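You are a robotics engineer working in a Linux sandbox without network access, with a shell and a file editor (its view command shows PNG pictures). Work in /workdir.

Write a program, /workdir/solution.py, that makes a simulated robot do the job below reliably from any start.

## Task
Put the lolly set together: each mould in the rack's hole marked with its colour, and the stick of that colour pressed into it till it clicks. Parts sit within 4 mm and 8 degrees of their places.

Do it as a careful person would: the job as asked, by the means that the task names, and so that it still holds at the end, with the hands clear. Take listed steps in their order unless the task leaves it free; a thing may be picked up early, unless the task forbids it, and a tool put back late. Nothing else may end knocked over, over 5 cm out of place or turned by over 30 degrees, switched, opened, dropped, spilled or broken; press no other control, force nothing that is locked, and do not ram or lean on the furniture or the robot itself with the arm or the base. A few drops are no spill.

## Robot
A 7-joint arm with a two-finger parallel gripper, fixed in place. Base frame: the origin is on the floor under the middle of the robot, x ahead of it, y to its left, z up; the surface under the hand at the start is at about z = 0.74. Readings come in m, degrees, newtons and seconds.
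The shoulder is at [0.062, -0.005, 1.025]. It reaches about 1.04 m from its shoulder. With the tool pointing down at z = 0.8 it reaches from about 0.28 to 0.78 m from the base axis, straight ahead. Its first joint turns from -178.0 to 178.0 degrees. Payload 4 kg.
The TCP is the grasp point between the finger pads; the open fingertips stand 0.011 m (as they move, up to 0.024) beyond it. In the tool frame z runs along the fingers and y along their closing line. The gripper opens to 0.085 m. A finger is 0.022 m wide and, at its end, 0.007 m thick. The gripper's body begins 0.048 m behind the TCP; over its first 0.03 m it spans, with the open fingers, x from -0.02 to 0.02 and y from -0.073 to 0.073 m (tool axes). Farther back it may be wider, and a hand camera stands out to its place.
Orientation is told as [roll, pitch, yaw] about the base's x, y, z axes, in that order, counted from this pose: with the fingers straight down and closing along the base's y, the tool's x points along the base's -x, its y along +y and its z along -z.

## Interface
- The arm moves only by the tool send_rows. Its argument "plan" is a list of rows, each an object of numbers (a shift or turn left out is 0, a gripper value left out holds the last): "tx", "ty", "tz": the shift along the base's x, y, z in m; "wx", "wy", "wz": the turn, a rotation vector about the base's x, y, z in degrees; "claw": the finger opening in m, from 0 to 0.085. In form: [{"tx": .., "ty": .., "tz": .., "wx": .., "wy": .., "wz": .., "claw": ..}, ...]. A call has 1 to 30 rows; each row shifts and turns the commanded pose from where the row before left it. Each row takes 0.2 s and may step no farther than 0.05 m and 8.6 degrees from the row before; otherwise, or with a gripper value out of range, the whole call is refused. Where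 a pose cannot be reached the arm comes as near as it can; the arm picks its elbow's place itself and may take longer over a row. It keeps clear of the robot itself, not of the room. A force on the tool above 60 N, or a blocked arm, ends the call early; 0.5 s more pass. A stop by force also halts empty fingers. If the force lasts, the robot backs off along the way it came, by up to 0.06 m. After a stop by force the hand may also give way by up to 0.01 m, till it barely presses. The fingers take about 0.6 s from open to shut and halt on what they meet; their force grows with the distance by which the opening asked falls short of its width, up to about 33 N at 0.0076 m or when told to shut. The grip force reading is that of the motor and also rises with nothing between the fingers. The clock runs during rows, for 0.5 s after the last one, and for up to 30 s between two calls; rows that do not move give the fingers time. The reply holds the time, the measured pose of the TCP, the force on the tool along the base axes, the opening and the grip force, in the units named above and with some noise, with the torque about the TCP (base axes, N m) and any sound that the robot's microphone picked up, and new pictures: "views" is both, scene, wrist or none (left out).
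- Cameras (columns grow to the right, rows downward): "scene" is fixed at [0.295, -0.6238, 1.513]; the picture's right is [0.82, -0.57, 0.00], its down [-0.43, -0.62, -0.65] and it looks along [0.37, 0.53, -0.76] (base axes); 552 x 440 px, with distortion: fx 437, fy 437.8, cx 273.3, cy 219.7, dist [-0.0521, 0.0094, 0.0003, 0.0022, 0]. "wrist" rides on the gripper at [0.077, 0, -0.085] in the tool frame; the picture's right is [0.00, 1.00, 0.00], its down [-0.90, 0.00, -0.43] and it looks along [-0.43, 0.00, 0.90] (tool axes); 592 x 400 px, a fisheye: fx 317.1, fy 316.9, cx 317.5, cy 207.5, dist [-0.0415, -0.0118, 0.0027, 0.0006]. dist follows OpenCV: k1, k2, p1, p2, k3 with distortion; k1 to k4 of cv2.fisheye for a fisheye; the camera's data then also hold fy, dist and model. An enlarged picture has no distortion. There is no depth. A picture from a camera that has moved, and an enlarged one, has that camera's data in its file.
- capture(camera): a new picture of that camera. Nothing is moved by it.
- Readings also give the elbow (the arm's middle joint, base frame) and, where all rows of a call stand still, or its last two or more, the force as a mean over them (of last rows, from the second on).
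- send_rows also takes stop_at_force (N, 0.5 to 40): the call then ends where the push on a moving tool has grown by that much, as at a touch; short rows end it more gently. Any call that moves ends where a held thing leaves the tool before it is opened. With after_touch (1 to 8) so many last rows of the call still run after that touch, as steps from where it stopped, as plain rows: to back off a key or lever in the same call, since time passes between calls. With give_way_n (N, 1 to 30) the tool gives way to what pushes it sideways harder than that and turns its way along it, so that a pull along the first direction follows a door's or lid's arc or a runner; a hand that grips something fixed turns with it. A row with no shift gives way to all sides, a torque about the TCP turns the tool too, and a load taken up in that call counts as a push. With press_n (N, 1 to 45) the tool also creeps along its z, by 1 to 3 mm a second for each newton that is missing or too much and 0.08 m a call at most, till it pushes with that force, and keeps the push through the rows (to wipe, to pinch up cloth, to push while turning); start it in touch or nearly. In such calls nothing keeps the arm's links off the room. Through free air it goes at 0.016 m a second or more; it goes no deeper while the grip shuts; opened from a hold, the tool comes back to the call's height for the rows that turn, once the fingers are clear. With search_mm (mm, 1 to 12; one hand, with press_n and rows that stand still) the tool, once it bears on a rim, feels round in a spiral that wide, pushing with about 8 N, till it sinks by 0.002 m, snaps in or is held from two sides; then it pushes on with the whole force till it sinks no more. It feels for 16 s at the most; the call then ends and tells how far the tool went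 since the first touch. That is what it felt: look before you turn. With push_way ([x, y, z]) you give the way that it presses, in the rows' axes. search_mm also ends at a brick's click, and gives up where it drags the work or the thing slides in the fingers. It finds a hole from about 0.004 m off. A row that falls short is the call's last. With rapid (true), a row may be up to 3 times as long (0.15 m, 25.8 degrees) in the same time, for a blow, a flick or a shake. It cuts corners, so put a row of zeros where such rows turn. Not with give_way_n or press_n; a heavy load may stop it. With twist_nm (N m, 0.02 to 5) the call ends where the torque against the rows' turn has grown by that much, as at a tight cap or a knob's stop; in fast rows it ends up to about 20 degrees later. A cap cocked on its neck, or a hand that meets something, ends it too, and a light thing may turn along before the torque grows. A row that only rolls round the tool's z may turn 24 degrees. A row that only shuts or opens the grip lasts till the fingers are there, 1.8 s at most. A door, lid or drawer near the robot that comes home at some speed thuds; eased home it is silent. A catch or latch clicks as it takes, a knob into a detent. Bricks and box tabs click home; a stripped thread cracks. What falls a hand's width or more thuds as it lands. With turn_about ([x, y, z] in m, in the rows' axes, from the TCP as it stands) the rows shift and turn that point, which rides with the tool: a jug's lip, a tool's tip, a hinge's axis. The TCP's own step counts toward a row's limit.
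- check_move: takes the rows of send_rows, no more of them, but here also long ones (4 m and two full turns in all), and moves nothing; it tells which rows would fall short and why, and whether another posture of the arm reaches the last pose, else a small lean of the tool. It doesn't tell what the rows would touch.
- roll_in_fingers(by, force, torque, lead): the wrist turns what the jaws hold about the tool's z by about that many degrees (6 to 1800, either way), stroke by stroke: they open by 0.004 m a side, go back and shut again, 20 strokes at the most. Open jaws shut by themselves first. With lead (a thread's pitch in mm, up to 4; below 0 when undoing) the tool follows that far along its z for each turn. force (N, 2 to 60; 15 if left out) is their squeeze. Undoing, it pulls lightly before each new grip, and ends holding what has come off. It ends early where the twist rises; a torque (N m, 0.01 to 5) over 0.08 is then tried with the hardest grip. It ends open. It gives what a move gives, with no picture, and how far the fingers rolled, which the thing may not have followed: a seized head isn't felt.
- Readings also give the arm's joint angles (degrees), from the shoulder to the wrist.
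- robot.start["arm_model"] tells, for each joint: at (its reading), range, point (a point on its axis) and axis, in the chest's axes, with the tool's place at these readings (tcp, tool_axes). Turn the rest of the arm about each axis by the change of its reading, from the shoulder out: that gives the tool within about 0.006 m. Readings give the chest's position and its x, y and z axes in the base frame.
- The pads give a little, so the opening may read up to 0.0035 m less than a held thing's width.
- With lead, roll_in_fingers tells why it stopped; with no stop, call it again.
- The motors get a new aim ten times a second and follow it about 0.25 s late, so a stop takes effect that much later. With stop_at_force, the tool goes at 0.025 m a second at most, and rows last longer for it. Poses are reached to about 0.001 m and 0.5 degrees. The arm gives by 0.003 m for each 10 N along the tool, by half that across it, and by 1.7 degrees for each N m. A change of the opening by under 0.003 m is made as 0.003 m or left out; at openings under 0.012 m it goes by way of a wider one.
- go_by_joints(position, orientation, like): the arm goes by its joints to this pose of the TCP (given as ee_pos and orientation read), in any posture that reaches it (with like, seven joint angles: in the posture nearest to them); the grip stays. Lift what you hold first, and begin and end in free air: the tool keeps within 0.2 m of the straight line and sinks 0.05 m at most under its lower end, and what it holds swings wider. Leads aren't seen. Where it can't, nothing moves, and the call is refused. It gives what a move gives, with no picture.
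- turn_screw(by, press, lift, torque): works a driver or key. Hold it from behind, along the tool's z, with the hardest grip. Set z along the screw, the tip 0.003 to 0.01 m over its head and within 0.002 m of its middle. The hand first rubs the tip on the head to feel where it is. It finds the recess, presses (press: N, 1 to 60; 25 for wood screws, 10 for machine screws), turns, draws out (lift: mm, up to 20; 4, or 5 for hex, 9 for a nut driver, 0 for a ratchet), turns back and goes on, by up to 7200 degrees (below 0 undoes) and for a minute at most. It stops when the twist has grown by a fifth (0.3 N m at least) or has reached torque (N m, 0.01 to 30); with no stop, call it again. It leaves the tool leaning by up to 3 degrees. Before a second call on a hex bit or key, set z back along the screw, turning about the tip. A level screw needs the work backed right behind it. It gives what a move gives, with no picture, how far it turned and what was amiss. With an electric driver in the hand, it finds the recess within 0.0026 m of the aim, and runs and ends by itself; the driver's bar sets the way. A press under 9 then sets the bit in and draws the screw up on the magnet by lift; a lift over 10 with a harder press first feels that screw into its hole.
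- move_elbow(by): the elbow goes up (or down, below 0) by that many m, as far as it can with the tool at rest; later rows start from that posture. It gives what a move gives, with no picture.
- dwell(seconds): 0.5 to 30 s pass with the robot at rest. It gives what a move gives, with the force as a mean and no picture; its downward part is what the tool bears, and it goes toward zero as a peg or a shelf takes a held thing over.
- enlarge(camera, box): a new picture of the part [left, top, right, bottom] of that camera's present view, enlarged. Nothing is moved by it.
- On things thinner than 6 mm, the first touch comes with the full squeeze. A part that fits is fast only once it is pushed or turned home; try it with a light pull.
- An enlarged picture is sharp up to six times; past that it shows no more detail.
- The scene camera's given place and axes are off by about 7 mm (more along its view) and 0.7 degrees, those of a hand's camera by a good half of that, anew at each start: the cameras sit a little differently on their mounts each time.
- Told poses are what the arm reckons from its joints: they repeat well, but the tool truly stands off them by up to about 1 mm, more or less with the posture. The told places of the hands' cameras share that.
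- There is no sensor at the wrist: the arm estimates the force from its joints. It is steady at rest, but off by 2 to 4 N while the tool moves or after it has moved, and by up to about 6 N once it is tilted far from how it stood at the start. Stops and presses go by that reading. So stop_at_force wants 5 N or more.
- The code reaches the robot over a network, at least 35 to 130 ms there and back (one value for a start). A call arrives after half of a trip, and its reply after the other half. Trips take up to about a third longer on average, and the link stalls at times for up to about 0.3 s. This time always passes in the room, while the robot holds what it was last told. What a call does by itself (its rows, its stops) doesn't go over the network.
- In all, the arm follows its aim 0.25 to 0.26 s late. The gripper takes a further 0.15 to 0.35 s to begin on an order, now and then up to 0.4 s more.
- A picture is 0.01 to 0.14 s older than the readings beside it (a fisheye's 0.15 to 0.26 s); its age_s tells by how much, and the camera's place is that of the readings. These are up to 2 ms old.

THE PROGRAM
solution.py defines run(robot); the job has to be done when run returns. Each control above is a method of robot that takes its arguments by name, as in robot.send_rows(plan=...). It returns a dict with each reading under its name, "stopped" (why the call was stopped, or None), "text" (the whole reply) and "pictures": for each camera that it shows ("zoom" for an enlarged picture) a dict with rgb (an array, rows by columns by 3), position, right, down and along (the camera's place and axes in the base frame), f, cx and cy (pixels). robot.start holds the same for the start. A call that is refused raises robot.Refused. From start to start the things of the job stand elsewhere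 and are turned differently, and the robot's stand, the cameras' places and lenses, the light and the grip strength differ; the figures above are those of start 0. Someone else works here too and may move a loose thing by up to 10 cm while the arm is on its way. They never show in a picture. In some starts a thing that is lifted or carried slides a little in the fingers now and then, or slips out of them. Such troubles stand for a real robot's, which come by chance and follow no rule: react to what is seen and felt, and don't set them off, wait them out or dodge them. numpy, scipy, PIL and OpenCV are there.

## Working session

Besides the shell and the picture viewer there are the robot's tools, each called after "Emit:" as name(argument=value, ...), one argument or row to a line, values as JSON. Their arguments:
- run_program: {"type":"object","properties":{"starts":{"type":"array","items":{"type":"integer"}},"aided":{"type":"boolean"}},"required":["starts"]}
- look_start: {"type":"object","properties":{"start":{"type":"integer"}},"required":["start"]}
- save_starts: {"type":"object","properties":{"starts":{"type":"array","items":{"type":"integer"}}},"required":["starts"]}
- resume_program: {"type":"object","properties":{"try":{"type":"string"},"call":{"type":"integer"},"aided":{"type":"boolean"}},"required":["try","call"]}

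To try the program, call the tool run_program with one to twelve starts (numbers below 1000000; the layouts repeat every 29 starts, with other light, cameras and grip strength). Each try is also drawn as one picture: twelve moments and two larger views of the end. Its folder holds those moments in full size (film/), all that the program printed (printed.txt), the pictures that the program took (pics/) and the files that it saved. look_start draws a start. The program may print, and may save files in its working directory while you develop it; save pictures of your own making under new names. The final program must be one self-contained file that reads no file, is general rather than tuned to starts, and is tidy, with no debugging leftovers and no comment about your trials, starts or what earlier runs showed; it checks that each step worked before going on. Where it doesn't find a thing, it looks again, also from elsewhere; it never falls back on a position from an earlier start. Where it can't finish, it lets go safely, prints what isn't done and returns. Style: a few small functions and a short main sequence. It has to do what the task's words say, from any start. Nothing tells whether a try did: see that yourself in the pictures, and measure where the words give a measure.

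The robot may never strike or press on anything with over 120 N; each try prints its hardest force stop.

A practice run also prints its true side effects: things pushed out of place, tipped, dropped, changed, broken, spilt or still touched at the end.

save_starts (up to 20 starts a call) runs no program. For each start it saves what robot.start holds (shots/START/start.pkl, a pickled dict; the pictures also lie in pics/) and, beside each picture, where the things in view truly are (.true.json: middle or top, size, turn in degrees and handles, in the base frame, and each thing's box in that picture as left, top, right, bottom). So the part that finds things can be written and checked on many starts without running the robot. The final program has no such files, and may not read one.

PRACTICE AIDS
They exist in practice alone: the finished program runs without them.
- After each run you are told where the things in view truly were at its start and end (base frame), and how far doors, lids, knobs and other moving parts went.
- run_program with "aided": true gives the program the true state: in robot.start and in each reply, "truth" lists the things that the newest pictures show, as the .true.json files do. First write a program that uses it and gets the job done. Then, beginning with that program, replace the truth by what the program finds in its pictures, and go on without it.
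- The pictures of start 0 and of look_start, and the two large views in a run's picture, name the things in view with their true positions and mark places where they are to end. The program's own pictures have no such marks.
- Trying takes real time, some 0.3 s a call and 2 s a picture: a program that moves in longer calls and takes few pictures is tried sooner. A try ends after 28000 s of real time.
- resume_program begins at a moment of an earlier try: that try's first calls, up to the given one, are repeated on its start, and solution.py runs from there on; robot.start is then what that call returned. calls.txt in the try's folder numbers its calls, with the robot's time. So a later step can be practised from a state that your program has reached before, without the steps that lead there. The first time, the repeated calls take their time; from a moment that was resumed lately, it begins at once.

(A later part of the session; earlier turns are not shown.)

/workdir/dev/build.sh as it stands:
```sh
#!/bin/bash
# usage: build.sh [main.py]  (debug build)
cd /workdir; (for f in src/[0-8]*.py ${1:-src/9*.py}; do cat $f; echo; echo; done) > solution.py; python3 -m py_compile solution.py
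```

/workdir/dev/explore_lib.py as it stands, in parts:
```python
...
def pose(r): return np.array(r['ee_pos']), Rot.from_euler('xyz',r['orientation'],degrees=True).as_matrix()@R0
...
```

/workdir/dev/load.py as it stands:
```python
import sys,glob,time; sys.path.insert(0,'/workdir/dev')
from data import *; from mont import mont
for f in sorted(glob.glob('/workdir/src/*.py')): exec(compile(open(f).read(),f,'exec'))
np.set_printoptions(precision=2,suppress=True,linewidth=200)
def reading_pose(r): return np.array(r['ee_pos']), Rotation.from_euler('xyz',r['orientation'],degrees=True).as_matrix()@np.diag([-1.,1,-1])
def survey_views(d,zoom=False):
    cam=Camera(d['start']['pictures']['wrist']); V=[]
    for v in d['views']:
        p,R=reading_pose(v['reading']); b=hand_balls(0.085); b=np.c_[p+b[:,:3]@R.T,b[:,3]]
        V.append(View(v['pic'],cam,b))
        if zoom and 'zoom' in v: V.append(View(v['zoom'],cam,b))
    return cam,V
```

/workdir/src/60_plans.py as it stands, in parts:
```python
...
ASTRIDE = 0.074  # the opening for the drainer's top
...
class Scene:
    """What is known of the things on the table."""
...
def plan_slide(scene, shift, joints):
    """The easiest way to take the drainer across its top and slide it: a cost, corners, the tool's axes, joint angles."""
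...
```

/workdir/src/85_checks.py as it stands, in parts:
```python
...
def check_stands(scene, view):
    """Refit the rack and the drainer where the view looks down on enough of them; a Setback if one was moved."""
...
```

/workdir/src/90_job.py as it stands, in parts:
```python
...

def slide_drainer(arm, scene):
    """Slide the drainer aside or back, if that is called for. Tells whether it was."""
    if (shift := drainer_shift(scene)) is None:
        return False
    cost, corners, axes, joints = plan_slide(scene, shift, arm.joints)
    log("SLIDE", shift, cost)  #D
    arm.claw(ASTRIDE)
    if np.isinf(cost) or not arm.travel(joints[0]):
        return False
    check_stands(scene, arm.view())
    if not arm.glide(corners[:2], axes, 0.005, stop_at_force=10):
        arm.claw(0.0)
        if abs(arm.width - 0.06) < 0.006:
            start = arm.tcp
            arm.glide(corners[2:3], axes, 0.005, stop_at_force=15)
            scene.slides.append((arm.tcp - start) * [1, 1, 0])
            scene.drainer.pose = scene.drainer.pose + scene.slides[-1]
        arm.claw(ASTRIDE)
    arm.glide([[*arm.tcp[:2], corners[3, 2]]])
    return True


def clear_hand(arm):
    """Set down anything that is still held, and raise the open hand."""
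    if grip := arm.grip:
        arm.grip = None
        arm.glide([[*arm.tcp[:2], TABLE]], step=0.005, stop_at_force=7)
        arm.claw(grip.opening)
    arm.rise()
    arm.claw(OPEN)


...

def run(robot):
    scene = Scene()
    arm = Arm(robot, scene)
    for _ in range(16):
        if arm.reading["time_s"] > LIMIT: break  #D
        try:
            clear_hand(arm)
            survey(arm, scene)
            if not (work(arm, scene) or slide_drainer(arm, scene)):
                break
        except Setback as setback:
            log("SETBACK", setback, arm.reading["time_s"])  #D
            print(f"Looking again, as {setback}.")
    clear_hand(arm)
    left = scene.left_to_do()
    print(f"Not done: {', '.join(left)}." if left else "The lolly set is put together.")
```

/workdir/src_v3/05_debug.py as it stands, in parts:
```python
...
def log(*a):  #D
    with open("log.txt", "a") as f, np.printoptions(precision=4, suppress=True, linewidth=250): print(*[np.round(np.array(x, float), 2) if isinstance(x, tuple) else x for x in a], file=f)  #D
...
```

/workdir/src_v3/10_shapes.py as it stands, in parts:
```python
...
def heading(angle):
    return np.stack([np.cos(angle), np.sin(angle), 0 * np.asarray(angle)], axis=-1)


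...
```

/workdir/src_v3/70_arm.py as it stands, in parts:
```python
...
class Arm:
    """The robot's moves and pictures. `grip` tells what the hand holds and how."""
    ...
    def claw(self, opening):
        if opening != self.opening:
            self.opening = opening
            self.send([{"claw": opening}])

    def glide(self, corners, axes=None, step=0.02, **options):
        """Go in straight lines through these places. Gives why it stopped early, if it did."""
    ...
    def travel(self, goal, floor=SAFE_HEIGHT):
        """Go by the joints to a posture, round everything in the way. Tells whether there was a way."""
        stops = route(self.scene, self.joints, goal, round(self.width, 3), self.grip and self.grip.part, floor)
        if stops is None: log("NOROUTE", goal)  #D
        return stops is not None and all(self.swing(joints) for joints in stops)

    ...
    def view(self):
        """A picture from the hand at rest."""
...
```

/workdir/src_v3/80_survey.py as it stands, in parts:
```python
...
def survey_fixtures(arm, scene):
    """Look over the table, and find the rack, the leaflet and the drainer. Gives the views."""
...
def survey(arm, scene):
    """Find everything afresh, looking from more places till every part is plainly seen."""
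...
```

View /workdir/start0/pics/000_scene.png

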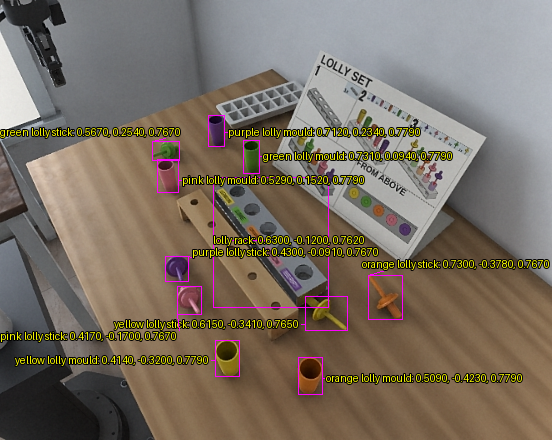

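```bash
cd /workdir && python3 - <<'E'
import re
p='src/90_job.py'; s=open(p).read()
old=s[s.index('def slide_drainer'):s.index('def clear_hand')]
new='''def slide_drainer(arm, scene):
    """Slide the drainer aside or back, if that is called for. Tells whether it was."""
    if (shift := drainer_shift(scene)) is None:
        return False
    cost, corners, axes, joints = plan_slide(scene, shift, arm.joints)
    log("SLIDE", shift, cost)  #D
    arm.claw(ASTRIDE)
    if np.isinf(cost) or not arm.travel(joints[0]):
        return False
    check_stands(scene, arm.view())
    slid = np.zeros(3)
    if not arm.glide(corners[:2], axes, 0.005, stop_at_force=10):
        arm.claw(0.0)
        if abs(arm.width - 0.06) < 0.006:
            arm.glide(corners[2:3], axes, 0.005, stop_at_force=15)
            slid = (arm.tcp - corners[1]) * [1, 1, 0]
            scene.slides.append(slid)
            scene.drainer.pose = scene.drainer.pose + slid
        arm.claw(ASTRIDE)
    arm.glide([[*arm.tcp[:2], corners[3, 2]]])
    return np.linalg.norm(slid) > 0.01


'''
open(p,'w').write(s.replace(old,new))
E
cat > dev/exp4.py <<'E'
E
python3 - <<'E'
s=open('/workdir/src/90_job.py').read()
s=s[:s.index('def run(robot)')]
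s+='''def run(robot):
    global drainer_shift
    scene = Scene()
    arm = Arm(robot, scene)
    survey(arm, scene)
    real = drainer_shift
    away = heading(scene.drainer.pose[2] + np.pi / 2)
    away *= np.sign(away[:2] @ (scene.drainer.pose - scene.rack.pose)[:2])
    drainer_shift = lambda scene: 0.06 * away
    print("before", scene.drainer.pose)
    print(slide_drainer(arm, scene), scene.slides, scene.drainer.pose)
    drainer_shift = real
    clear_hand(arm)
    survey_fixtures(arm, scene)
    print("seen", scene.drainer.pose)
    print(slide_drainer(arm, scene), scene.slides, scene.drainer.pose)
    clear_hand(arm)
'''
open('/workdir/dev/exp4.py','w').write(s)
E
dev/build.sh dev/exp4.py; cat dev/map.py | head -40; python3 dev/map.py 0 1 2 3 4 5 2>&1 | tail -3; ls -la dev/*.png | head
```

```text
from mock import *
def draw_map(S,label='',sc=700,x0=0.15,y1=0.62,W=760,H=560):
    im=np.full((H,W,3),235,np.uint8); f=lambda p:np.round(np.stack([(y1-p[...,1])*sc*0.85,H-(p[...,0]-x0)*sc*0.85],-1)).astype(np.int32)
    for b in [b for F in S.fixtures for b in F.boxes()]+S.clutter:
        c=np.array([b.middle+b.axes@(b.half*s) for s in product((-1,1),repeat=3)]); cv2.polylines(im,[cv2.convexHull(f(c))],True,(60,60,60),1)
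    col=dict(yellow=(0,200,220),green=(0,160,0),orange=(0,110,255),pink=(180,130,255),purple=(160,0,130))
    for p in S.parts.values():
        for r in p.rings(): cv2.fillConvexPoly(im,cv2.convexHull(f(r)),col[p.colour])
    cv2.putText(im,label,(5,20),0,.7,(0,0,0),2); return im
if __name__=='__main__':
    mont([draw_map(scene_of(int(k)),k) for k in sys.argv[1:]],min(3,len(sys.argv)-1),'dev/a.png')
-rw-r--r-- 1 agent agent   46544 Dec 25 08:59 dev/a.png
-rw-r--r-- 1 agent agent  347236 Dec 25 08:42 dev/b.png
-rw-r--r-- 1 agent agent  745610 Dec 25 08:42 dev/c.png
-rw-r--r-- 1 agent agent 2229880 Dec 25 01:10 dev/m0.png
-rw-r--r-- 1 agent agent 2256945 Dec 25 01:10 dev/m12.png
-rw-r--r-- 1 agent agent 2272571 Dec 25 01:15 dev/m18.png
-rw-r--r-- 1 agent agent 2236348 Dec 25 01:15 dev/m24.png
-rw-r--r-- 1 agent agent 2319851 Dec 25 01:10 dev/m6.png
```

View /workdir/dev/a.png

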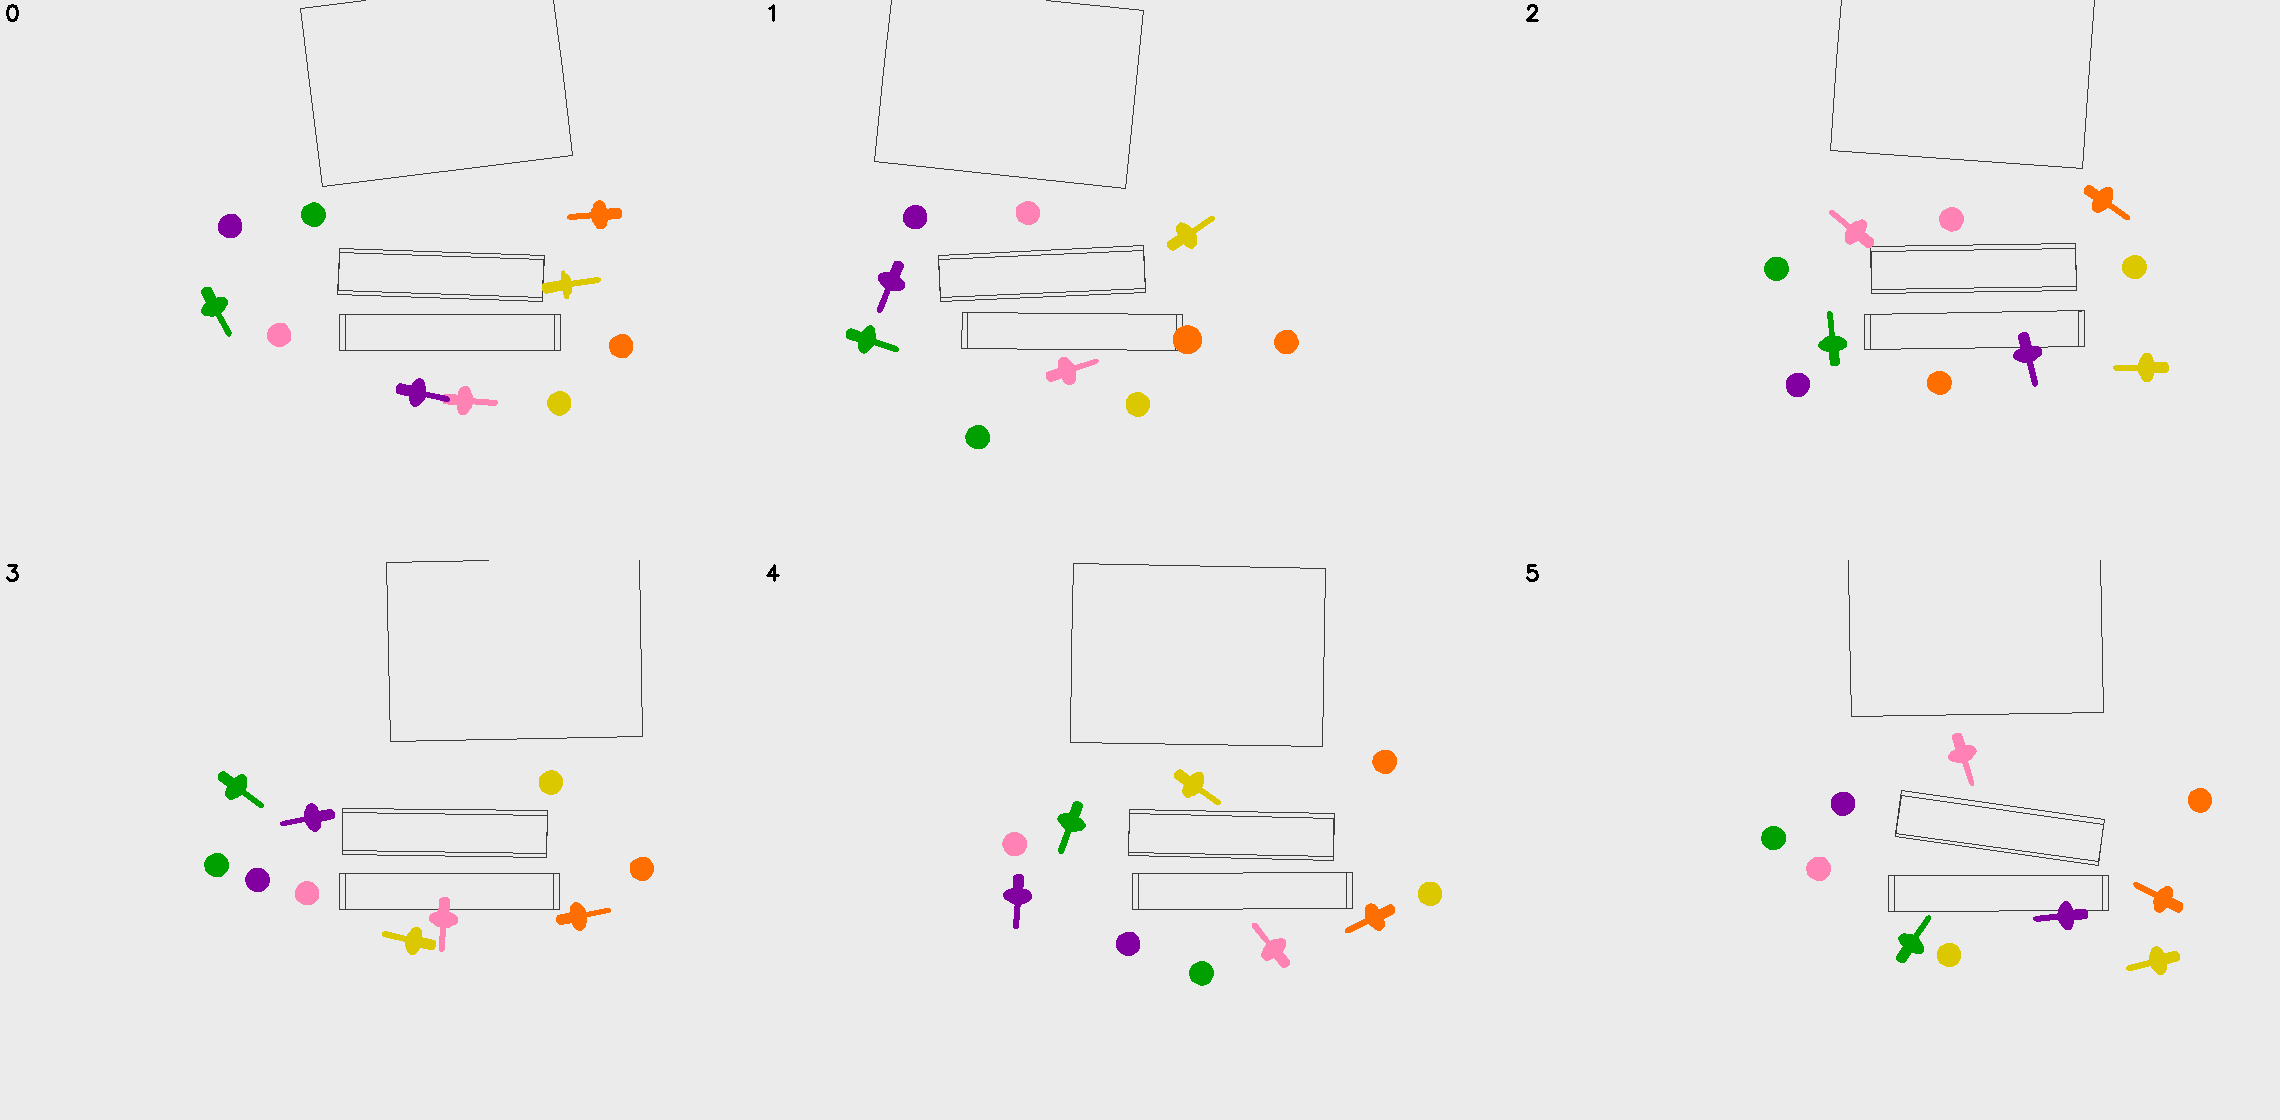

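Emit:
run_program(
  starts=[0,4],
  aided=true,
)

```text
start 0: the program ran to its end; ended at 117 s after 49 calls; force stops 0; side effects: none; picture: runs/018_start0/film.png
truly, at the start (base frame, m): lolly rack middle [0.63, -0.12, 0.762], turned -92.0 degrees; yellow lolly mould middle [0.414, -0.32, 0.779], turned -123.0 degrees; green lolly mould middle [0.731, 0.094, 0.779], turned -59.0 degrees; orange lolly mould middle [0.509, -0.423, 0.779], turned 30.0 degrees; pink lolly mould middle [0.529, 0.152, 0.779], turned -110.0 degrees; purple lolly mould middle [0.712, 0.234, 0.779], turned 4.0 degrees; yellow lolly stick middle [0.615, -0.341, 0.765], turned 99.0 degrees; green lolly stick middle [0.567, 0.254, 0.767], turned -39.0 degrees; orange lolly stick middle [0.73, -0.378, 0.767], turned -30.0 degrees; pink lolly stick middle [0.417, -0.17, 0.767], turned 155.0 degrees; purple lolly stick middle [0.43, -0.091, 0.767], turned 145.0 degrees
truly, at the end (base frame, m): lolly rack middle [0.63, -0.12, 0.762], turned -92.0 degrees; yellow lolly mould middle [0.414, -0.32, 0.779], turned -123.0 degrees; green lolly mould middle [0.731, 0.094, 0.779], turned -59.0 degrees; orange lolly mould middle [0.509, -0.423, 0.779], turned 30.0 degrees; pink lolly mould middle [0.529, 0.152, 0.779], turned -110.0 degrees; yellow lolly stick middle [0.615, -0.341, 0.765], turned 99.0 degrees; green lolly stick middle [0.567, 0.254, 0.767], turned -39.0 degrees; orange lolly stick middle [0.73, -0.378, 0.767], turned -30.0 degrees; pink lolly stick middle [0.417, -0.17, 0.767], turned 155.0 degrees; purple lolly stick middle [0.43, -0.091, 0.767], turned 145.0 degrees; stick drainer middle [0.533, -0.136, 0.772], turned -89.0 degrees; leaflet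 middle [0.901, -0.12, 0.873], turned -83.0 degrees
before [ 0.53355576 -0.13636473  1.5680965 ]
True [array([-0.06025576, -0.00013527,  0.        ])] [ 0.4739205  -0.13497038  1.56839825]
seen [ 0.47256368 -0.13670041  1.57594504]
True [array([-0.06025576, -0.00013527,  0.        ]), array([0.06033632, 0.00020041, 0.        ])] [ 0.53362225 -0.13464995  1.57682983]

start 4: the program ran to its end; ended at 117 s after 49 calls; force stops 0; side effects: none; picture: runs/018_start4/film.png
truly, at the start (base frame, m): lolly rack middle [0.632, -0.172, 0.762], turned -91.0 degrees; yellow lolly mould middle [0.531, -0.505, 0.779], turned 106.0 degrees; green lolly mould middle [0.397, -0.121, 0.779], turned 82.0 degrees; orange lolly mould middle [0.753, -0.428, 0.779], turned -81.0 degrees; pink lolly mould middle [0.614, 0.193, 0.779], turned -32.0 degrees; purple lolly mould middle [0.447, 0.002, 0.779], turned 132.0 degrees; yellow lolly stick middle [0.708, -0.116, 0.767], turned 105.0 degrees; green lolly stick middle [0.641, 0.101, 0.767], turned -73.0 degrees; orange lolly stick middle [0.487, -0.402, 0.767], turned -132.0 degrees; pink lolly stick middle [0.446, -0.235, 0.767], turned -89.0 degrees; purple lolly stick middle [0.517, 0.188, 0.767], turned -54.0 degrees; stick drainer middle [0.537, -0.191, 0.772], turned -90.0 degrees
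truly, at the end (base frame, m): lolly rack middle [0.632, -0.172, 0.762], turned -91.0 degrees; yellow lolly mould middle [0.531, -0.505, 0.779], turned 106.0 degrees; green lolly mould middle [0.397, -0.121, 0.779], turned 82.0 degrees; orange lolly mould middle [0.753, -0.428, 0.779], turned -81.0 degrees; pink lolly mould middle [0.614, 0.193, 0.779], turned -32.0 degrees; purple lolly mould middle [0.435, 0.004, 0.779], turned 106.0 degrees; yellow lolly stick middle [0.708, -0.116, 0.767], turned 105.0 degrees; green lolly stick middle [0.641, 0.101, 0.767], turned -73.0 degrees; orange lolly stick middle [0.476, -0.41, 0.766], turned -134.0 degrees; pink lolly stick middle [0.446, -0.235, 0.767], turned -89.0 degrees; purple lolly stick middle [0.517, 0.188, 0.767], turned -54.0 degrees; stick drainer middle [0.536, -0.191, 0.772], turned -90.0 degrees; leaflet middle [0.878, -0.113, 0.873], turned -91.0 degrees
before [ 0.53751906 -0.19068551  1.57563561]
True [array([-0.05961906, -0.00131449,  0.        ])] [ 0.47827619 -0.19178773  1.57600262]
seen [ 0.47714065 -0.19239613  1.57602979]
True [array([-0.05961906, -0.00131449,  0.        ]), array([0.05855935, 0.00159613, 0.        ])] [ 0.5361106 -0.1904002  1.5772906]
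```

```bash
cd /workdir && dev/build.sh && export OMP_NUM_THREADS=1 && timeout 500 python3 dev/mock.py 3 23 2>&1 | tail -8; grep -c "def run" solution.py; tail -25 solution.py
```

```text
3 43s sim501 RE-pus b115w8 5.8; pus b70w16 4.2; RE-ors b115w8 6.0; ors b-70w16 3.8; RE-pis b-115w8 7.5; pis b-70w16 4.3; yes b78w16 4.8; RE-grs b-105w8 7.0; grs b-70w16 4.3; The lolly set is put together.
23 23s sim516 pus b-78w16 6.1; RE-pis b115w8 5.6; pis b-70w16 3.9; RE-ors b115w47 6.3; ors b55w16 3.7; RE-yes b105w8 5.2; yes b70w16 3.6; RE-grs b-115w8 5.9; grs b-70w16 4.3; The lolly set is put together.
1
    while move := next_move(scene, arm.tcp, arm.joints):
        if arm.reading["time_s"] > LIMIT: return False  #D
        carry_out(arm, scene, move)
        moves += 1
    return moves > 0


def run(robot):
    scene = Scene()
    arm = Arm(robot, scene)
    for _ in range(16):
        if arm.reading["time_s"] > LIMIT: break  #D
        try:
            clear_hand(arm)
            survey(arm, scene)
            if not (work(arm, scene) or slide_drainer(arm, scene)):
                break
        except Setback as setback:
            log("SETBACK", setback, arm.reading["time_s"])  #D
            print(f"Looking again, as {setback}.")
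    clear_hand(arm)
    left = scene.left_to_do()
    print(f"Not done: {', '.join(left)}." if left else "The lolly set is put together.")
```

Emit:
run_program(
  starts=[197,198,199,200,202,177,179,180,187,194,195,201],
  aided=true,
)

```text
start 197: the program ran to its end; ended at 676 s after 312 calls; force stops 0; side effects: none; picture: runs/019_start197/film.png
truly, at the start (base frame, m): lolly rack middle [0.662, -0.192, 0.762], turned -92.0 degrees; yellow lolly mould middle [0.772, -0.352, 0.779], turned -25.0 degrees; green lolly mould middle [0.474, 0.063, 0.779], turned -109.0 degrees; orange lolly mould middle [0.587, -0.464, 0.779], turned 121.0 degrees; pink lolly mould middle [0.428, 0.163, 0.779], turned 153.0 degrees; purple lolly mould middle [0.575, 0.197, 0.779], turned 39.0 degrees; yellow lolly stick middle [0.752, -0.096, 0.767], turned 100.0 degrees; green lolly stick middle [0.643, 0.07, 0.767], turned -93.0 degrees; orange lolly stick middle [0.485, -0.063, 0.767], turned 172.0 degrees; pink lolly stick middle [0.734, -0.22, 0.767], turned -137.0 degrees; purple lolly stick middle [0.428, -0.168, 0.767], turned 148.0 degrees; stick drainer middle [0.549, -0.167, 0.772], turned -85.0 degrees
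truly, at the end (base frame, m): lolly rack middle [0.662, -0.192, 0.762], turned -92.0 degrees; yellow lolly mould middle [0.67, -0.06, 0.785], turned 34.0 degrees; green lolly mould middle [0.668, -0.126, 0.785], turned -159.0 degrees; orange lolly mould middle [0.665, -0.192, 0.785], turned 174.0 degrees; pink lolly mould middle [0.661, -0.258, 0.785], turned 166.0 degrees; purple lolly mould middle [0.659, -0.323, 0.785], turned 26.0 degrees; yellow lolly stick middle [0.67, -0.06, 0.815], turned 160.0 degrees; green lolly stick middle [0.668, -0.126, 0.815], turned -144.0 degrees; orange lolly stick middle [0.665, -0.192, 0.815], turned 64.0 degrees; pink lolly stick middle [0.661, -0.258, 0.815], turned -132.0 degrees; purple lolly stick middle [0.659, -0.323, 0.815], turned 154.0 degrees; stick drainer middle [0.549, -0.167, 0.772], turned -85.0 degrees
The lolly set is put together.

start 198: the program ran to its end; ended at 602 s after 270 calls; force stops 0; side effects: none; picture: runs/019_start198/film.png
truly, at the start (base frame, m): lolly rack middle [0.725, -0.009, 0.762], turned 76.0 degrees; yellow lolly mould middle [0.685, -0.405, 0.779], turned 157.0 degrees; green lolly mould middle [0.442, 0.155, 0.779], turned 134.0 degrees; orange lolly mould middle [0.716, -0.281, 0.779], turned -13.0 degrees; pink lolly mould middle [0.694, 0.238, 0.779], turned -175.0 degrees; purple lolly mould middle [0.582, 0.229, 0.779], turned 69.0 degrees; yellow lolly stick middle [0.615, -0.014, 0.767], turned 48.0 degrees; green lolly stick middle [0.545, 0.332, 0.767], turned -129.0 degrees; orange lolly stick middle [0.581, -0.309, 0.767], turned -61.0 degrees; pink lolly stick middle [0.45, -0.126, 0.767], turned -82.0 degrees; purple lolly stick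 middle [0.421, -0.202, 0.767], turned -159.0 degrees; stick drainer middle [0.534, -0.035, 0.772], turned -90.0 degrees
truly, at the end (base frame, m): lolly rack middle [0.725, -0.009, 0.762], turned 76.0 degrees; yellow lolly mould middle [0.691, -0.136, 0.785], turned -163.0 degrees; green lolly mould middle [0.707, -0.073, 0.785], turned 63.0 degrees; orange lolly mould middle [0.723, -0.009, 0.785], turned 12.0 degrees; pink lolly mould middle [0.738, 0.055, 0.785], turned 167.0 degrees; purple lolly mould middle [0.753, 0.12, 0.785], turned 83.0 degrees; yellow lolly stick middle [0.691, -0.136, 0.815], turned -159.0 degrees; green lolly stick middle [0.707, -0.073, 0.815], turned 80.0 degrees; orange lolly stick middle [0.723, -0.009, 0.815], turned 146.0 degrees; pink lolly stick middle [0.738, 0.055, 0.815], turned -117.0 degrees; purple lolly stick middle [0.753, 0.12, 0.815], turned 136.0 degrees; stick drainer middle [0.534, -0.035, 0.772], turned -90.0 degrees; ice cube tray middle [0.899, 0.385, 0.756], turned -6.0 degrees
The lolly set is put together.

start 199: the program ran to its end; ended at 584 s after 274 calls; force stops 0; side effects: none; picture: runs/019_start199/film.png
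truly, at the start (base frame, m): lolly rack middle [0.376, -0.542, 0.762], turned -126.0 degrees; yellow lolly mould middle [0.082, -0.651, 0.779], turned -176.0 degrees; green lolly mould middle [0.537, -0.237, 0.779], turned 26.0 degrees; orange lolly mould middle [0.279, -0.787, 0.779], turned 108.0 degrees; pink lolly mould middle [0.496, -0.111, 0.779], turned -148.0 degrees; purple lolly mould middle [0.657, -0.339, 0.779], turned 79.0 degrees; yellow lolly stick middle [0.529, -0.455, 0.767], turned 145.0 degrees; green lolly stick middle [0.267, -0.411, 0.767], turned 153.0 degrees; orange lolly stick middle [0.082, -0.513, 0.767], turned 92.0 degrees; pink lolly stick middle [0.181, -0.461, 0.767], turned 81.0 degrees; purple lolly stick middle [0.378, -0.688, 0.767], turned -128.0 degrees; stick drainer middle [0.317, -0.438, 0.772], turned -135.0 degrees
truly, at the end (base frame, m): lolly rack middle [0.376, -0.542, 0.762], turned -126.0 degrees; yellow lolly mould middle [0.457, -0.438, 0.785], turned -102.0 degrees; green lolly mould middle [0.418, -0.49, 0.785], turned 38.0 degrees; orange lolly mould middle [0.378, -0.543, 0.785], turned 61.0 degrees; pink lolly mould middle [0.339, -0.597, 0.785], turned -160.0 degrees; purple lolly mould middle [0.301, -0.65, 0.785], turned 6.0 degrees; yellow lolly stick middle [0.457, -0.438, 0.815], turned 7.0 degrees; green lolly stick middle [0.418, -0.49, 0.815], turned 60.0 degrees; orange lolly stick middle [0.378, -0.543, 0.815], turned -164.0 degrees; pink lolly stick middle [0.339, -0.597, 0.815], turned -125.0 degrees; purple lolly stick middle [0.301, -0.65, 0.815], turned -114.0 degrees; stick drainer middle [0.317, -0.438, 0.772], turned -135.0 degrees; ice cube tray middle [0.873, -0.399, 0.756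], turned -51.0 degrees; leaflet middle [0.643, -0.673, 0.873], turned -135.0 degrees
The lolly set is put together.

start 200: the program ran to its end; ended at 616 s after 270 calls; force stops 0; side effects: none; picture: runs/019_start200/film.png
truly, at the start (base frame, m): lolly rack middle [0.594, 0.464, 0.762], turned 109.0 degrees; yellow lolly mould middle [0.782, 0.324, 0.779], turned -135.0 degrees; green lolly mould middle [0.327, 0.298, 0.779], turned 96.0 degrees; orange lolly mould middle [0.69, 0.24, 0.779], turned -77.0 degrees; pink lolly mould middle [0.44, 0.286, 0.779], turned 57.0 degrees; purple lolly mould middle [0.239, 0.337, 0.779], turned -33.0 degrees; yellow lolly stick middle [0.781, 0.143, 0.767], turned 175.0 degrees; green lolly stick middle [0.539, 0.247, 0.767], turned 40.0 degrees; orange lolly stick middle [0.601, 0.145, 0.767], turned -21.0 degrees; pink lolly stick middle [0.613, 0.03, 0.767], turned -107.0 degrees; purple lolly stick middle [0.333, 0.407, 0.767], turned 5.0 degrees; stick drainer middle [0.508, 0.317, 0.772], turned -45.0 degrees
truly, at the end (base frame, m): lolly rack middle [0.594, 0.464, 0.762], turned 109.0 degrees; yellow lolly mould middle [0.634, 0.338, 0.785], turned -105.0 degrees; green lolly mould middle [0.613, 0.4, 0.785], turned 132.0 degrees; orange lolly mould middle [0.592, 0.463, 0.785], turned -74.0 degrees; pink lolly mould middle [0.571, 0.526, 0.785], turned -87.0 degrees; purple lolly mould middle [0.549, 0.588, 0.785], turned -126.0 degrees; yellow lolly stick middle [0.634, 0.338, 0.815], turned -88.0 degrees; green lolly stick middle [0.613, 0.4, 0.815], turned -106.0 degrees; orange lolly stick middle [0.592, 0.463, 0.815], turned 122.0 degrees; pink lolly stick middle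 [0.571, 0.526, 0.815], turned 39.0 degrees; purple lolly stick middle [0.549, 0.588, 0.815], turned -123.0 degrees; stick drainer middle [0.508, 0.317, 0.772], turned -45.0 degrees
The lolly set is put together.

start 202: the program ran to its end; ended at 648 s after 303 calls; force stops 0; side effects: none; picture: runs/019_start202/film.png
truly, at the start (base frame, m): lolly rack middle [0.638, -0.085, 0.762], turned -90.0 degrees; yellow lolly mould middle [0.738, -0.32, 0.779], turned -59.0 degrees; green lolly mould middle [0.453, 0.177, 0.779], turned 75.0 degrees; orange lolly mould middle [0.532, -0.349, 0.779], turned 135.0 degrees; pink lolly mould middle [0.574, 0.219, 0.779], turned 8.0 degrees; purple lolly mould middle [0.637, 0.311, 0.779], turned 153.0 degrees; yellow lolly stick middle [0.591, -0.337, 0.767], turned -137.0 degrees; green lolly stick middle [0.436, 0.08, 0.767], turned 156.0 degrees; orange lolly stick middle [0.413, -0.266, 0.767], turned 43.0 degrees; pink lolly stick middle [0.722, -0.039, 0.766], turned 156.0 degrees; purple lolly stick middle [0.746, -0.208, 0.767], turned 24.0 degrees; stick drainer middle [0.501, -0.081, 0.772], turned -95.0 degrees
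truly, at the end (base frame, m): lolly rack middle [0.638, -0.085, 0.762], turned -90.0 degrees; yellow lolly mould middle [0.64, 0.046, 0.785], turned -5.0 degrees; green lolly mould middle [0.641, -0.019, 0.785], turned 20.0 degrees; orange lolly mould middle [0.641, -0.085, 0.785], turned -179.0 degrees; pink lolly mould middle [0.641, -0.152, 0.785], turned -20.0 degrees; purple lolly mould middle [0.641, -0.218, 0.785], turned 101.0 degrees; yellow lolly stick middle [0.64, 0.046, 0.815], turned 170.0 degrees; green lolly stick middle [0.641, -0.019, 0.815], turned -166.0 degrees; orange lolly stick middle [0.641, -0.085, 0.815], turned -165.0 degrees; pink lolly stick middle [0.641, -0.152, 0.815], turned 166.0 degrees; purple lolly stick middle [0.641, -0.218, 0.815], turned -99.0 degrees; stick drainer middle [0.501, -0.081, 0.772], turned -95.0 degrees
The lolly set is put together.

start 177: the program ran to its end; ended at 670 s after 289 calls; force stops 0; side effects: none; picture: runs/019_start177/film.png
truly, at the start (base frame, m): lolly rack middle [0.632, -0.127, 0.762], turned -91.0 degrees; yellow lolly mould middle [0.718, -0.305, 0.779], turned 144.0 degrees; green lolly mould middle [0.579, 0.257, 0.779], turned 163.0 degrees; orange lolly mould middle [0.573, -0.458, 0.779], turned 132.0 degrees; pink lolly mould middle [0.532, 0.105, 0.779], turned -81.0 degrees; purple lolly mould middle [0.554, 0.188, 0.779], turned -119.0 degrees; yellow lolly stick middle [0.454, -0.065, 0.767], turned -38.0 degrees; green lolly stick middle [0.704, 0.215, 0.767], turned -32.0 degrees; orange lolly stick middle [0.495, -0.361, 0.767], turned 51.0 degrees; pink lolly stick middle [0.478, -0.124, 0.767], turned 46.0 degrees; purple lolly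 stick middle [0.657, 0.105, 0.767], turned -29.0 degrees; stick drainer middle [0.534, -0.135, 0.772], turned -90.0 degrees
truly, at the end (base frame, m): lolly rack middle [0.632, -0.127, 0.762], turned -91.0 degrees; yellow lolly mould middle [0.637, 0.005, 0.785], turned -166.0 degrees; green lolly mould middle [0.636, -0.061, 0.785], turned 138.0 degrees; orange lolly mould middle [0.634, -0.127, 0.785], turned 141.0 degrees; pink lolly mould middle [0.634, -0.193, 0.785], turned -84.0 degrees; purple lolly mould middle [0.633, -0.259, 0.785], turned -155.0 degrees; yellow lolly stick middle [0.637, 0.005, 0.815], turned 68.0 degrees; green lolly stick middle [0.636, -0.061, 0.815], turned -56.0 degrees; orange lolly stick middle [0.634, -0.127, 0.815], turned -88.0 degrees; pink lolly stick middle [0.634, -0.193, 0.815], turned 169.0 degrees; purple lolly stick middle [0.633, -0.259, 0.815], turned -119.0 degrees; stick drainer middle [0.534, -0.135, 0.772], turned -90.0 degrees
The lolly set is put together.

start 179: the program ran to its end; ended at 746 s after 343 calls; force stops 0; side effects: none; picture: runs/019_start179/film.png
truly, at the start (base frame, m): lolly rack middle [0.644, -0.187, 0.762], turned -98.0 degrees; yellow lolly mould middle [0.428, -0.1, 0.779], turned -21.0 degrees; green lolly mould middle [0.624, 0.196, 0.779], turned 169.0 degrees; orange lolly mould middle [0.689, -0.522, 0.779], turned 180.0 degrees; pink lolly mould middle [0.573, 0.119, 0.779], turned -111.0 degrees; purple lolly mould middle [0.682, 0.078, 0.779], turned -8.0 degrees; yellow lolly stick middle [0.417, -0.442, 0.767], turned -144.0 degrees; green lolly stick middle [0.456, -0.043, 0.767], turned -140.0 degrees; orange lolly stick middle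 [0.527, -0.451, 0.767], turned -178.0 degrees; pink lolly stick middle [0.756, -0.125, 0.767], turned 18.0 degrees; purple lolly stick middle [0.493, -0.287, 0.767], turned 3.0 degrees
truly, at the end (base frame, m): lolly rack middle [0.644, -0.187, 0.762], turned -98.0 degrees; yellow lolly mould middle [0.665, -0.058, 0.785], turned 18.0 degrees; green lolly mould middle [0.655, -0.123, 0.785], turned 151.0 degrees; orange lolly mould middle [0.647, -0.189, 0.785], turned -108.0 degrees; pink lolly mould middle [0.637, -0.253, 0.785], turned 178.0 degrees; purple lolly mould middle [0.628, -0.318, 0.785], turned -10.0 degrees; yellow lolly stick middle [0.665, -0.058, 0.815], turned 167.0 degrees; green lolly stick middle [0.655, -0.123, 0.815], turned 27.0 degrees; orange lolly stick middle [0.647, -0.189, 0.815], turned 172.0 degrees; pink lolly stick middle [0.637, -0.253, 0.815], turned -159.0 degrees; purple lolly stick middle [0.628, -0.318, 0.815], turned -123.0 degrees; stick drainer middle [0.534, -0.185, 0.772], turned -90.0 degrees; ice cube tray middle [0.899, 0.235, 0.756], turned -6.0 degrees
Looking again, as the purple stick slipped out of the fingers.
Looking again, as the orange stick has turned in the fingers.
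The lolly set is put together.

start 180: the program ran to its end; ended at 633 s after 289 calls; force stops 0; side effects: none; picture: runs/019_start180/film.png
truly, at the start (base frame, m): lolly rack middle [0.546, 0.454, 0.762], turned -51.0 degrees; yellow lolly mould middle [0.704, 0.253, 0.779], turned -46.0 degrees; green lolly mould middle [0.352, 0.579, 0.779], turned -15.0 degrees; orange lolly mould middle [0.74, 0.111, 0.779], turned 132.0 degrees; pink lolly mould middle [0.411, 0.249, 0.779], turned 34.0 degrees; purple lolly mould middle [0.233, 0.341, 0.779], turned 125.0 degrees; yellow lolly stick middle [0.562, 0.214, 0.767], turned -7.0 degrees; green lolly stick middle [0.256, 0.6, 0.767], turned -149.0 degrees; orange lolly stick middle [0.684, 0.039, 0.767], turned -54.0 degrees; pink lolly stick middle [0.66, 0.132, 0.767], turned -52.0 degrees; purple lolly stick middle [0.203, 0.503, 0.767], turned -142.0 degrees; stick drainer middle [0.508, 0.318, 0.772], turned -45.0 degrees
truly, at the end (base frame, m): lolly rack middle [0.546, 0.454, 0.762], turned -51.0 degrees; yellow lolly mould middle [0.466, 0.558, 0.785], turned -26.0 degrees; green lolly mould middle [0.507, 0.507, 0.785], turned -26.0 degrees; orange lolly mould middle [0.549, 0.455, 0.785], turned 168.0 degrees; pink lolly mould middle [0.59, 0.404, 0.785], turned 130.0 degrees; purple lolly mould middle [0.633, 0.354, 0.785], turned -176.0 degrees; yellow lolly stick middle [0.466, 0.558, 0.815], turned 158.0 degrees; green lolly stick middle [0.507, 0.507, 0.815], turned 126.0 degrees; orange lolly stick middle [0.549, 0.455, 0.815], turned -99.0 degrees; pink lolly stick middle [0.59, 0.404, 0.815], turned -138.0 degrees; purple lolly stick middle [0.633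, 0.354, 0.815], turned -159.0 degrees
The lolly set is put together.

start 187: the program ran to its end; ended at 749 s after 345 calls; force stops 0; side effects: none; picture: runs/019_start187/film.png
truly, at the start (base frame, m): lolly rack middle [0.548, 0.427, 0.762], turned -42.0 degrees; yellow lolly mould middle [0.787, 0.377, 0.779], turned -113.0 degrees; green lolly mould middle [0.246, 0.495, 0.779], turned 51.0 degrees; orange lolly mould middle [0.571, 0.111, 0.779], turned -25.0 degrees; pink lolly mould middle [0.319, 0.653, 0.779], turned -105.0 degrees; purple lolly mould middle [0.296, 0.596, 0.779], turned 22.0 degrees; yellow lolly stick middle [0.51, 0.263, 0.767], turned 143.0 degrees; green lolly stick middle [0.433, 0.292, 0.767], turned 55.0 degrees; orange lolly stick middle [0.766, 0.153, 0.767], turned 12.0 degrees; pink lolly stick middle [0.323, 0.351, 0.767], turned -138.0 degrees; purple lolly stick middle [0.393, 0.602, 0.767], turned -38.0 degrees; stick drainer middle [0.473, 0.353, 0.772], turned -45.0 degrees
truly, at the end (base frame, m): lolly rack middle [0.548, 0.427, 0.762], turned -42.0 degrees; yellow lolly mould middle [0.454, 0.518, 0.785], turned -118.0 degrees; green lolly mould middle [0.501, 0.474, 0.785], turned 52.0 degrees; orange lolly mould middle [0.55, 0.429, 0.785], turned 74.0 degrees; pink lolly mould middle [0.598, 0.384, 0.785], turned -144.0 degrees; purple lolly mould middle [0.647, 0.34, 0.785], turned 11.0 degrees; yellow lolly stick middle [0.454, 0.518, 0.815], turned -161.0 degrees; green lolly stick middle [0.501, 0.474, 0.815], turned -101.0 degrees; orange lolly stick middle [0.55, 0.429, 0.815], turned 41.0 degrees; pink lolly stick middle [0.598, 0.384, 0.815], turned 179.0 degrees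; purple lolly stick middle [0.647, 0.34, 0.815], turned -42.0 degrees; stick drainer middle [0.473, 0.353, 0.772], turned -45.0 degrees
Looking again, as the orange stick slipped out of the fingers.
The lolly set is put together.

start 194: the program ran to its end; ended at 621 s after 278 calls; force stops 0; side effects: none; picture: runs/019_start194/film.png
truly, at the start (base frame, m): lolly rack middle [0.695, -0.17, 0.762], turned -66.0 degrees; yellow lolly mould middle [0.407, -0.201, 0.779], turned -139.0 degrees; green lolly mould middle [0.521, 0.253, 0.779], turned -92.0 degrees; orange lolly mould middle [0.489, -0.402, 0.779], turned -29.0 degrees; pink lolly mould middle [0.546, 0.124, 0.779], turned -154.0 degrees; purple lolly mould middle [0.598, 0.194, 0.779], turned 73.0 degrees; yellow lolly stick middle [0.5, -0.142, 0.767], turned 44.0 degrees; green lolly stick middle [0.695, 0.126, 0.767], turned 124.0 degrees; orange lolly stick middle [0.536, -0.053, 0.801], turned -93.0 degrees; pink lolly stick middle [0.475, 0.1, 0.767], turned -59.0 degrees; purple lolly stick middle [0.453, 0.045, 0.767], turned 62.0 degrees; stick drainer middle [0.534, -0.135, 0.772], turned -90.0 degrees
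truly, at the end (base frame, m): lolly rack middle [0.695, -0.17, 0.762], turned -66.0 degrees; yellow lolly mould middle [0.645, -0.048, 0.785], turned -163.0 degrees; green lolly mould middle [0.671, -0.107, 0.785], turned -134.0 degrees; orange lolly mould middle [0.697, -0.169, 0.785], turned 7.0 degrees; pink lolly mould middle [0.725, -0.229, 0.785], turned -156.0 degrees; purple lolly mould middle [0.751, -0.289, 0.785], turned 83.0 degrees; yellow lolly stick middle [0.645, -0.048, 0.815], turned 172.0 degrees; green lolly stick middle [0.671, -0.107, 0.815], turned 108.0 degrees; orange lolly stick middle [0.697, -0.169, 0.815], turned -145.0 degrees; pink lolly stick middle [0.725, -0.229, 0.815], turned -26.0 degrees; purple lolly stick middle [0.751, -0.289, 0.815], turned 172.0 degrees; stick drainer middle [0.534, -0.135, 0.772], turned -90.0 degrees
The lolly set is put together.

start 195: the program ran to its end; ended at 521 s after 245 calls; force stops 0; side effects: none; picture: runs/019_start195/film.png
truly, at the start (base frame, m): lolly rack middle [0.637, -0.089, 0.762], turned -92.0 degrees; yellow lolly mould middle [0.551, -0.421, 0.779], turned -40.0 degrees; green lolly mould middle [0.689, 0.249, 0.779], turned -160.0 degrees; orange lolly mould middle [0.73, -0.184, 0.779], turned 107.0 degrees; pink lolly mould middle [0.71, 0.158, 0.779], turned -171.0 degrees; purple lolly mould middle [0.398, 0.012, 0.779], turned 34.0 degrees; yellow lolly stick middle [0.42, -0.19, 0.767], turned 150.0 degrees; green lolly stick middle [0.534, 0.312, 0.767], turned 153.0 degrees; orange lolly stick middle [0.684, -0.408, 0.767], turned 2.0 degrees; pink lolly stick middle [0.479, -0.063, 0.767], turned 49.0 degrees; purple lolly stick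 middle [0.479, 0.186, 0.767], turned -4.0 degrees; stick drainer middle [0.518, -0.155, 0.772], turned -88.0 degrees; leaflet middle [0.905, -0.072, 0.873], turned -98.0 degrees
truly, at the end (base frame, m): lolly rack middle [0.637, -0.089, 0.762], turned -92.0 degrees; yellow lolly mould middle [0.644, 0.043, 0.785], turned -16.0 degrees; green lolly mould middle [0.642, -0.022, 0.785], turned -160.0 degrees; orange lolly mould middle [0.64, -0.09, 0.785], turned 83.0 degrees; pink lolly mould middle [0.637, -0.156, 0.785], turned 142.0 degrees; purple lolly mould middle [0.636, -0.222, 0.785], turned -37.0 degrees; yellow lolly stick middle [0.644, 0.043, 0.815], turned 150.0 degrees; green lolly stick middle [0.642, -0.022, 0.815], turned -107.0 degrees; orange lolly stick middle [0.64, -0.09, 0.815], turned -74.0 degrees; pink lolly stick middle [0.637, -0.156, 0.815], turned -87.0 degrees; purple lolly stick middle [0.636, -0.222, 0.815], turned -133.0 degrees; stick drainer middle [0.518, -0.155, 0.772], turned -88.0 degrees
The lolly set is put together.

start 201: the program ran to its end; ended at 710 s after 296 calls; force stops 0; side effects: none; picture: runs/019_start201/film.png
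truly, at the start (base frame, m): lolly rack middle [0.607, -0.019, 0.762], turned -102.0 degrees; yellow lolly mould middle [0.737, -0.267, 0.779], turned -147.0 degrees; green lolly mould middle [0.637, 0.225, 0.779], turned -131.0 degrees; orange lolly mould middle [0.656, -0.423, 0.779], turned 124.0 degrees; pink lolly mould middle [0.72, -0.054, 0.779], turned 81.0 degrees; purple lolly mould middle [0.347, 0.174, 0.779], turned 110.0 degrees; yellow lolly stick middle [0.46, -0.094, 0.767], turned 14.0 degrees; green lolly stick middle [0.594, 0.328, 0.767], turned -116.0 degrees; orange lolly stick middle [0.455, -0.01, 0.767], turned 21.0 degrees; pink lolly stick middle [0.472, -0.245, 0.767], turned -101.0 degrees; purple lolly stick middle [0.466, 0.104, 0.767], turned -31.0 degrees; stick drainer middle [0.506, 0.003, 0.772], turned -102.0 degrees
truly, at the end (base frame, m): lolly rack middle [0.607, -0.019, 0.762], turned -102.0 degrees; yellow lolly mould middle [0.638, 0.109, 0.785], turned -88.0 degrees; green lolly mould middle [0.624, 0.046, 0.785], turned -142.0 degrees; orange lolly mould middle [0.611, -0.02, 0.785], turned 125.0 degrees; pink lolly mould middle [0.596, -0.084, 0.785], turned 93.0 degrees; purple lolly mould middle [0.582, -0.149, 0.785], turned 108.0 degrees; yellow lolly stick middle [0.638, 0.109, 0.815], turned -119.0 degrees; green lolly stick middle [0.624, 0.046, 0.815], turned 82.0 degrees; orange lolly stick middle [0.611, -0.02, 0.815], turned 110.0 degrees; pink lolly stick middle [0.596, -0.084, 0.815], turned 115.0 degrees; purple lolly stick middle [0.582, -0.149, 0.815], turned -175.0 degrees; stick drainer middle [0.506, 0.003, 0.772], turned -102.0 degrees
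The lolly set is put together.
```

```bash
cd /workdir && cp -r src src_v4 && cp solution.py dev/solution_019.py && for d in runs/019_start*; do echo "$d $(grep -c 'heard:.*snap\|heard:.*click' $d/log.txt) clicks; $(grep -c TAKE $d/log.txt) takes; thuds $(grep -c thud $d/log.txt); $(grep -c REFUSED $d/log.txt) refused; $(grep -c NOROUTE $d/log.txt) noroute"; done; grep -h "heard" runs/019_start*/log.txt | sed 's/.*heard/heard/' | cut -c1-60 | sort | uniq -c | sort -rn | head
```

```text
runs/019_start177 5 clicks; 14 takes; thuds 0; 3 refused; 0 noroute
runs/019_start179 5 clicks; 15 takes; thuds 0; 3 refused; 0 noroute
runs/019_start180 5 clicks; 15 takes; thuds 0; 0 refused; 0 noroute
runs/019_start187 5 clicks; 16 takes; thuds 0; 0 refused; 0 noroute
runs/019_start194 5 clicks; 13 takes; thuds 0; 3 refused; 0 noroute
runs/019_start195 5 clicks; 11 takes; thuds 0; 4 refused; 0 noroute
runs/019_start197 5 clicks; 15 takes; thuds 0; 3 refused; 0 noroute
runs/019_start198 5 clicks; 13 takes; thuds 0; 0 refused; 0 noroute
runs/019_start199 5 clicks; 12 takes; thuds 0; 0 refused; 0 noroute
runs/019_start200 5 clicks; 13 takes; thuds 0; 0 refused; 0 noroute
runs/019_start201 5 clicks; 14 takes; thuds 0; 0 refused; 0 noroute
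runs/019_start202 5 clicks; 14 takes; thuds 0; 3 refused; 0 noroute
     18 heard: snap | stopped in row 10: it sank and bears again, or
     13 heard: snap | stopped in row 12: the force on the tool chang
     11 heard: snap | stopped in row 10: the force on the tool chang
      9 heard: snap | stopped in row 11: the force on the tool chang
      5 heard: snap | stopped in row 13: the force on the tool chang
      2 heard: snap | stopped in row 14: the force on the tool chang
      1 heard: snap | stopped in row 9: it sank and bears again, or 
      1 heard: snap | stopped in row 15: the force on the tool chang
```

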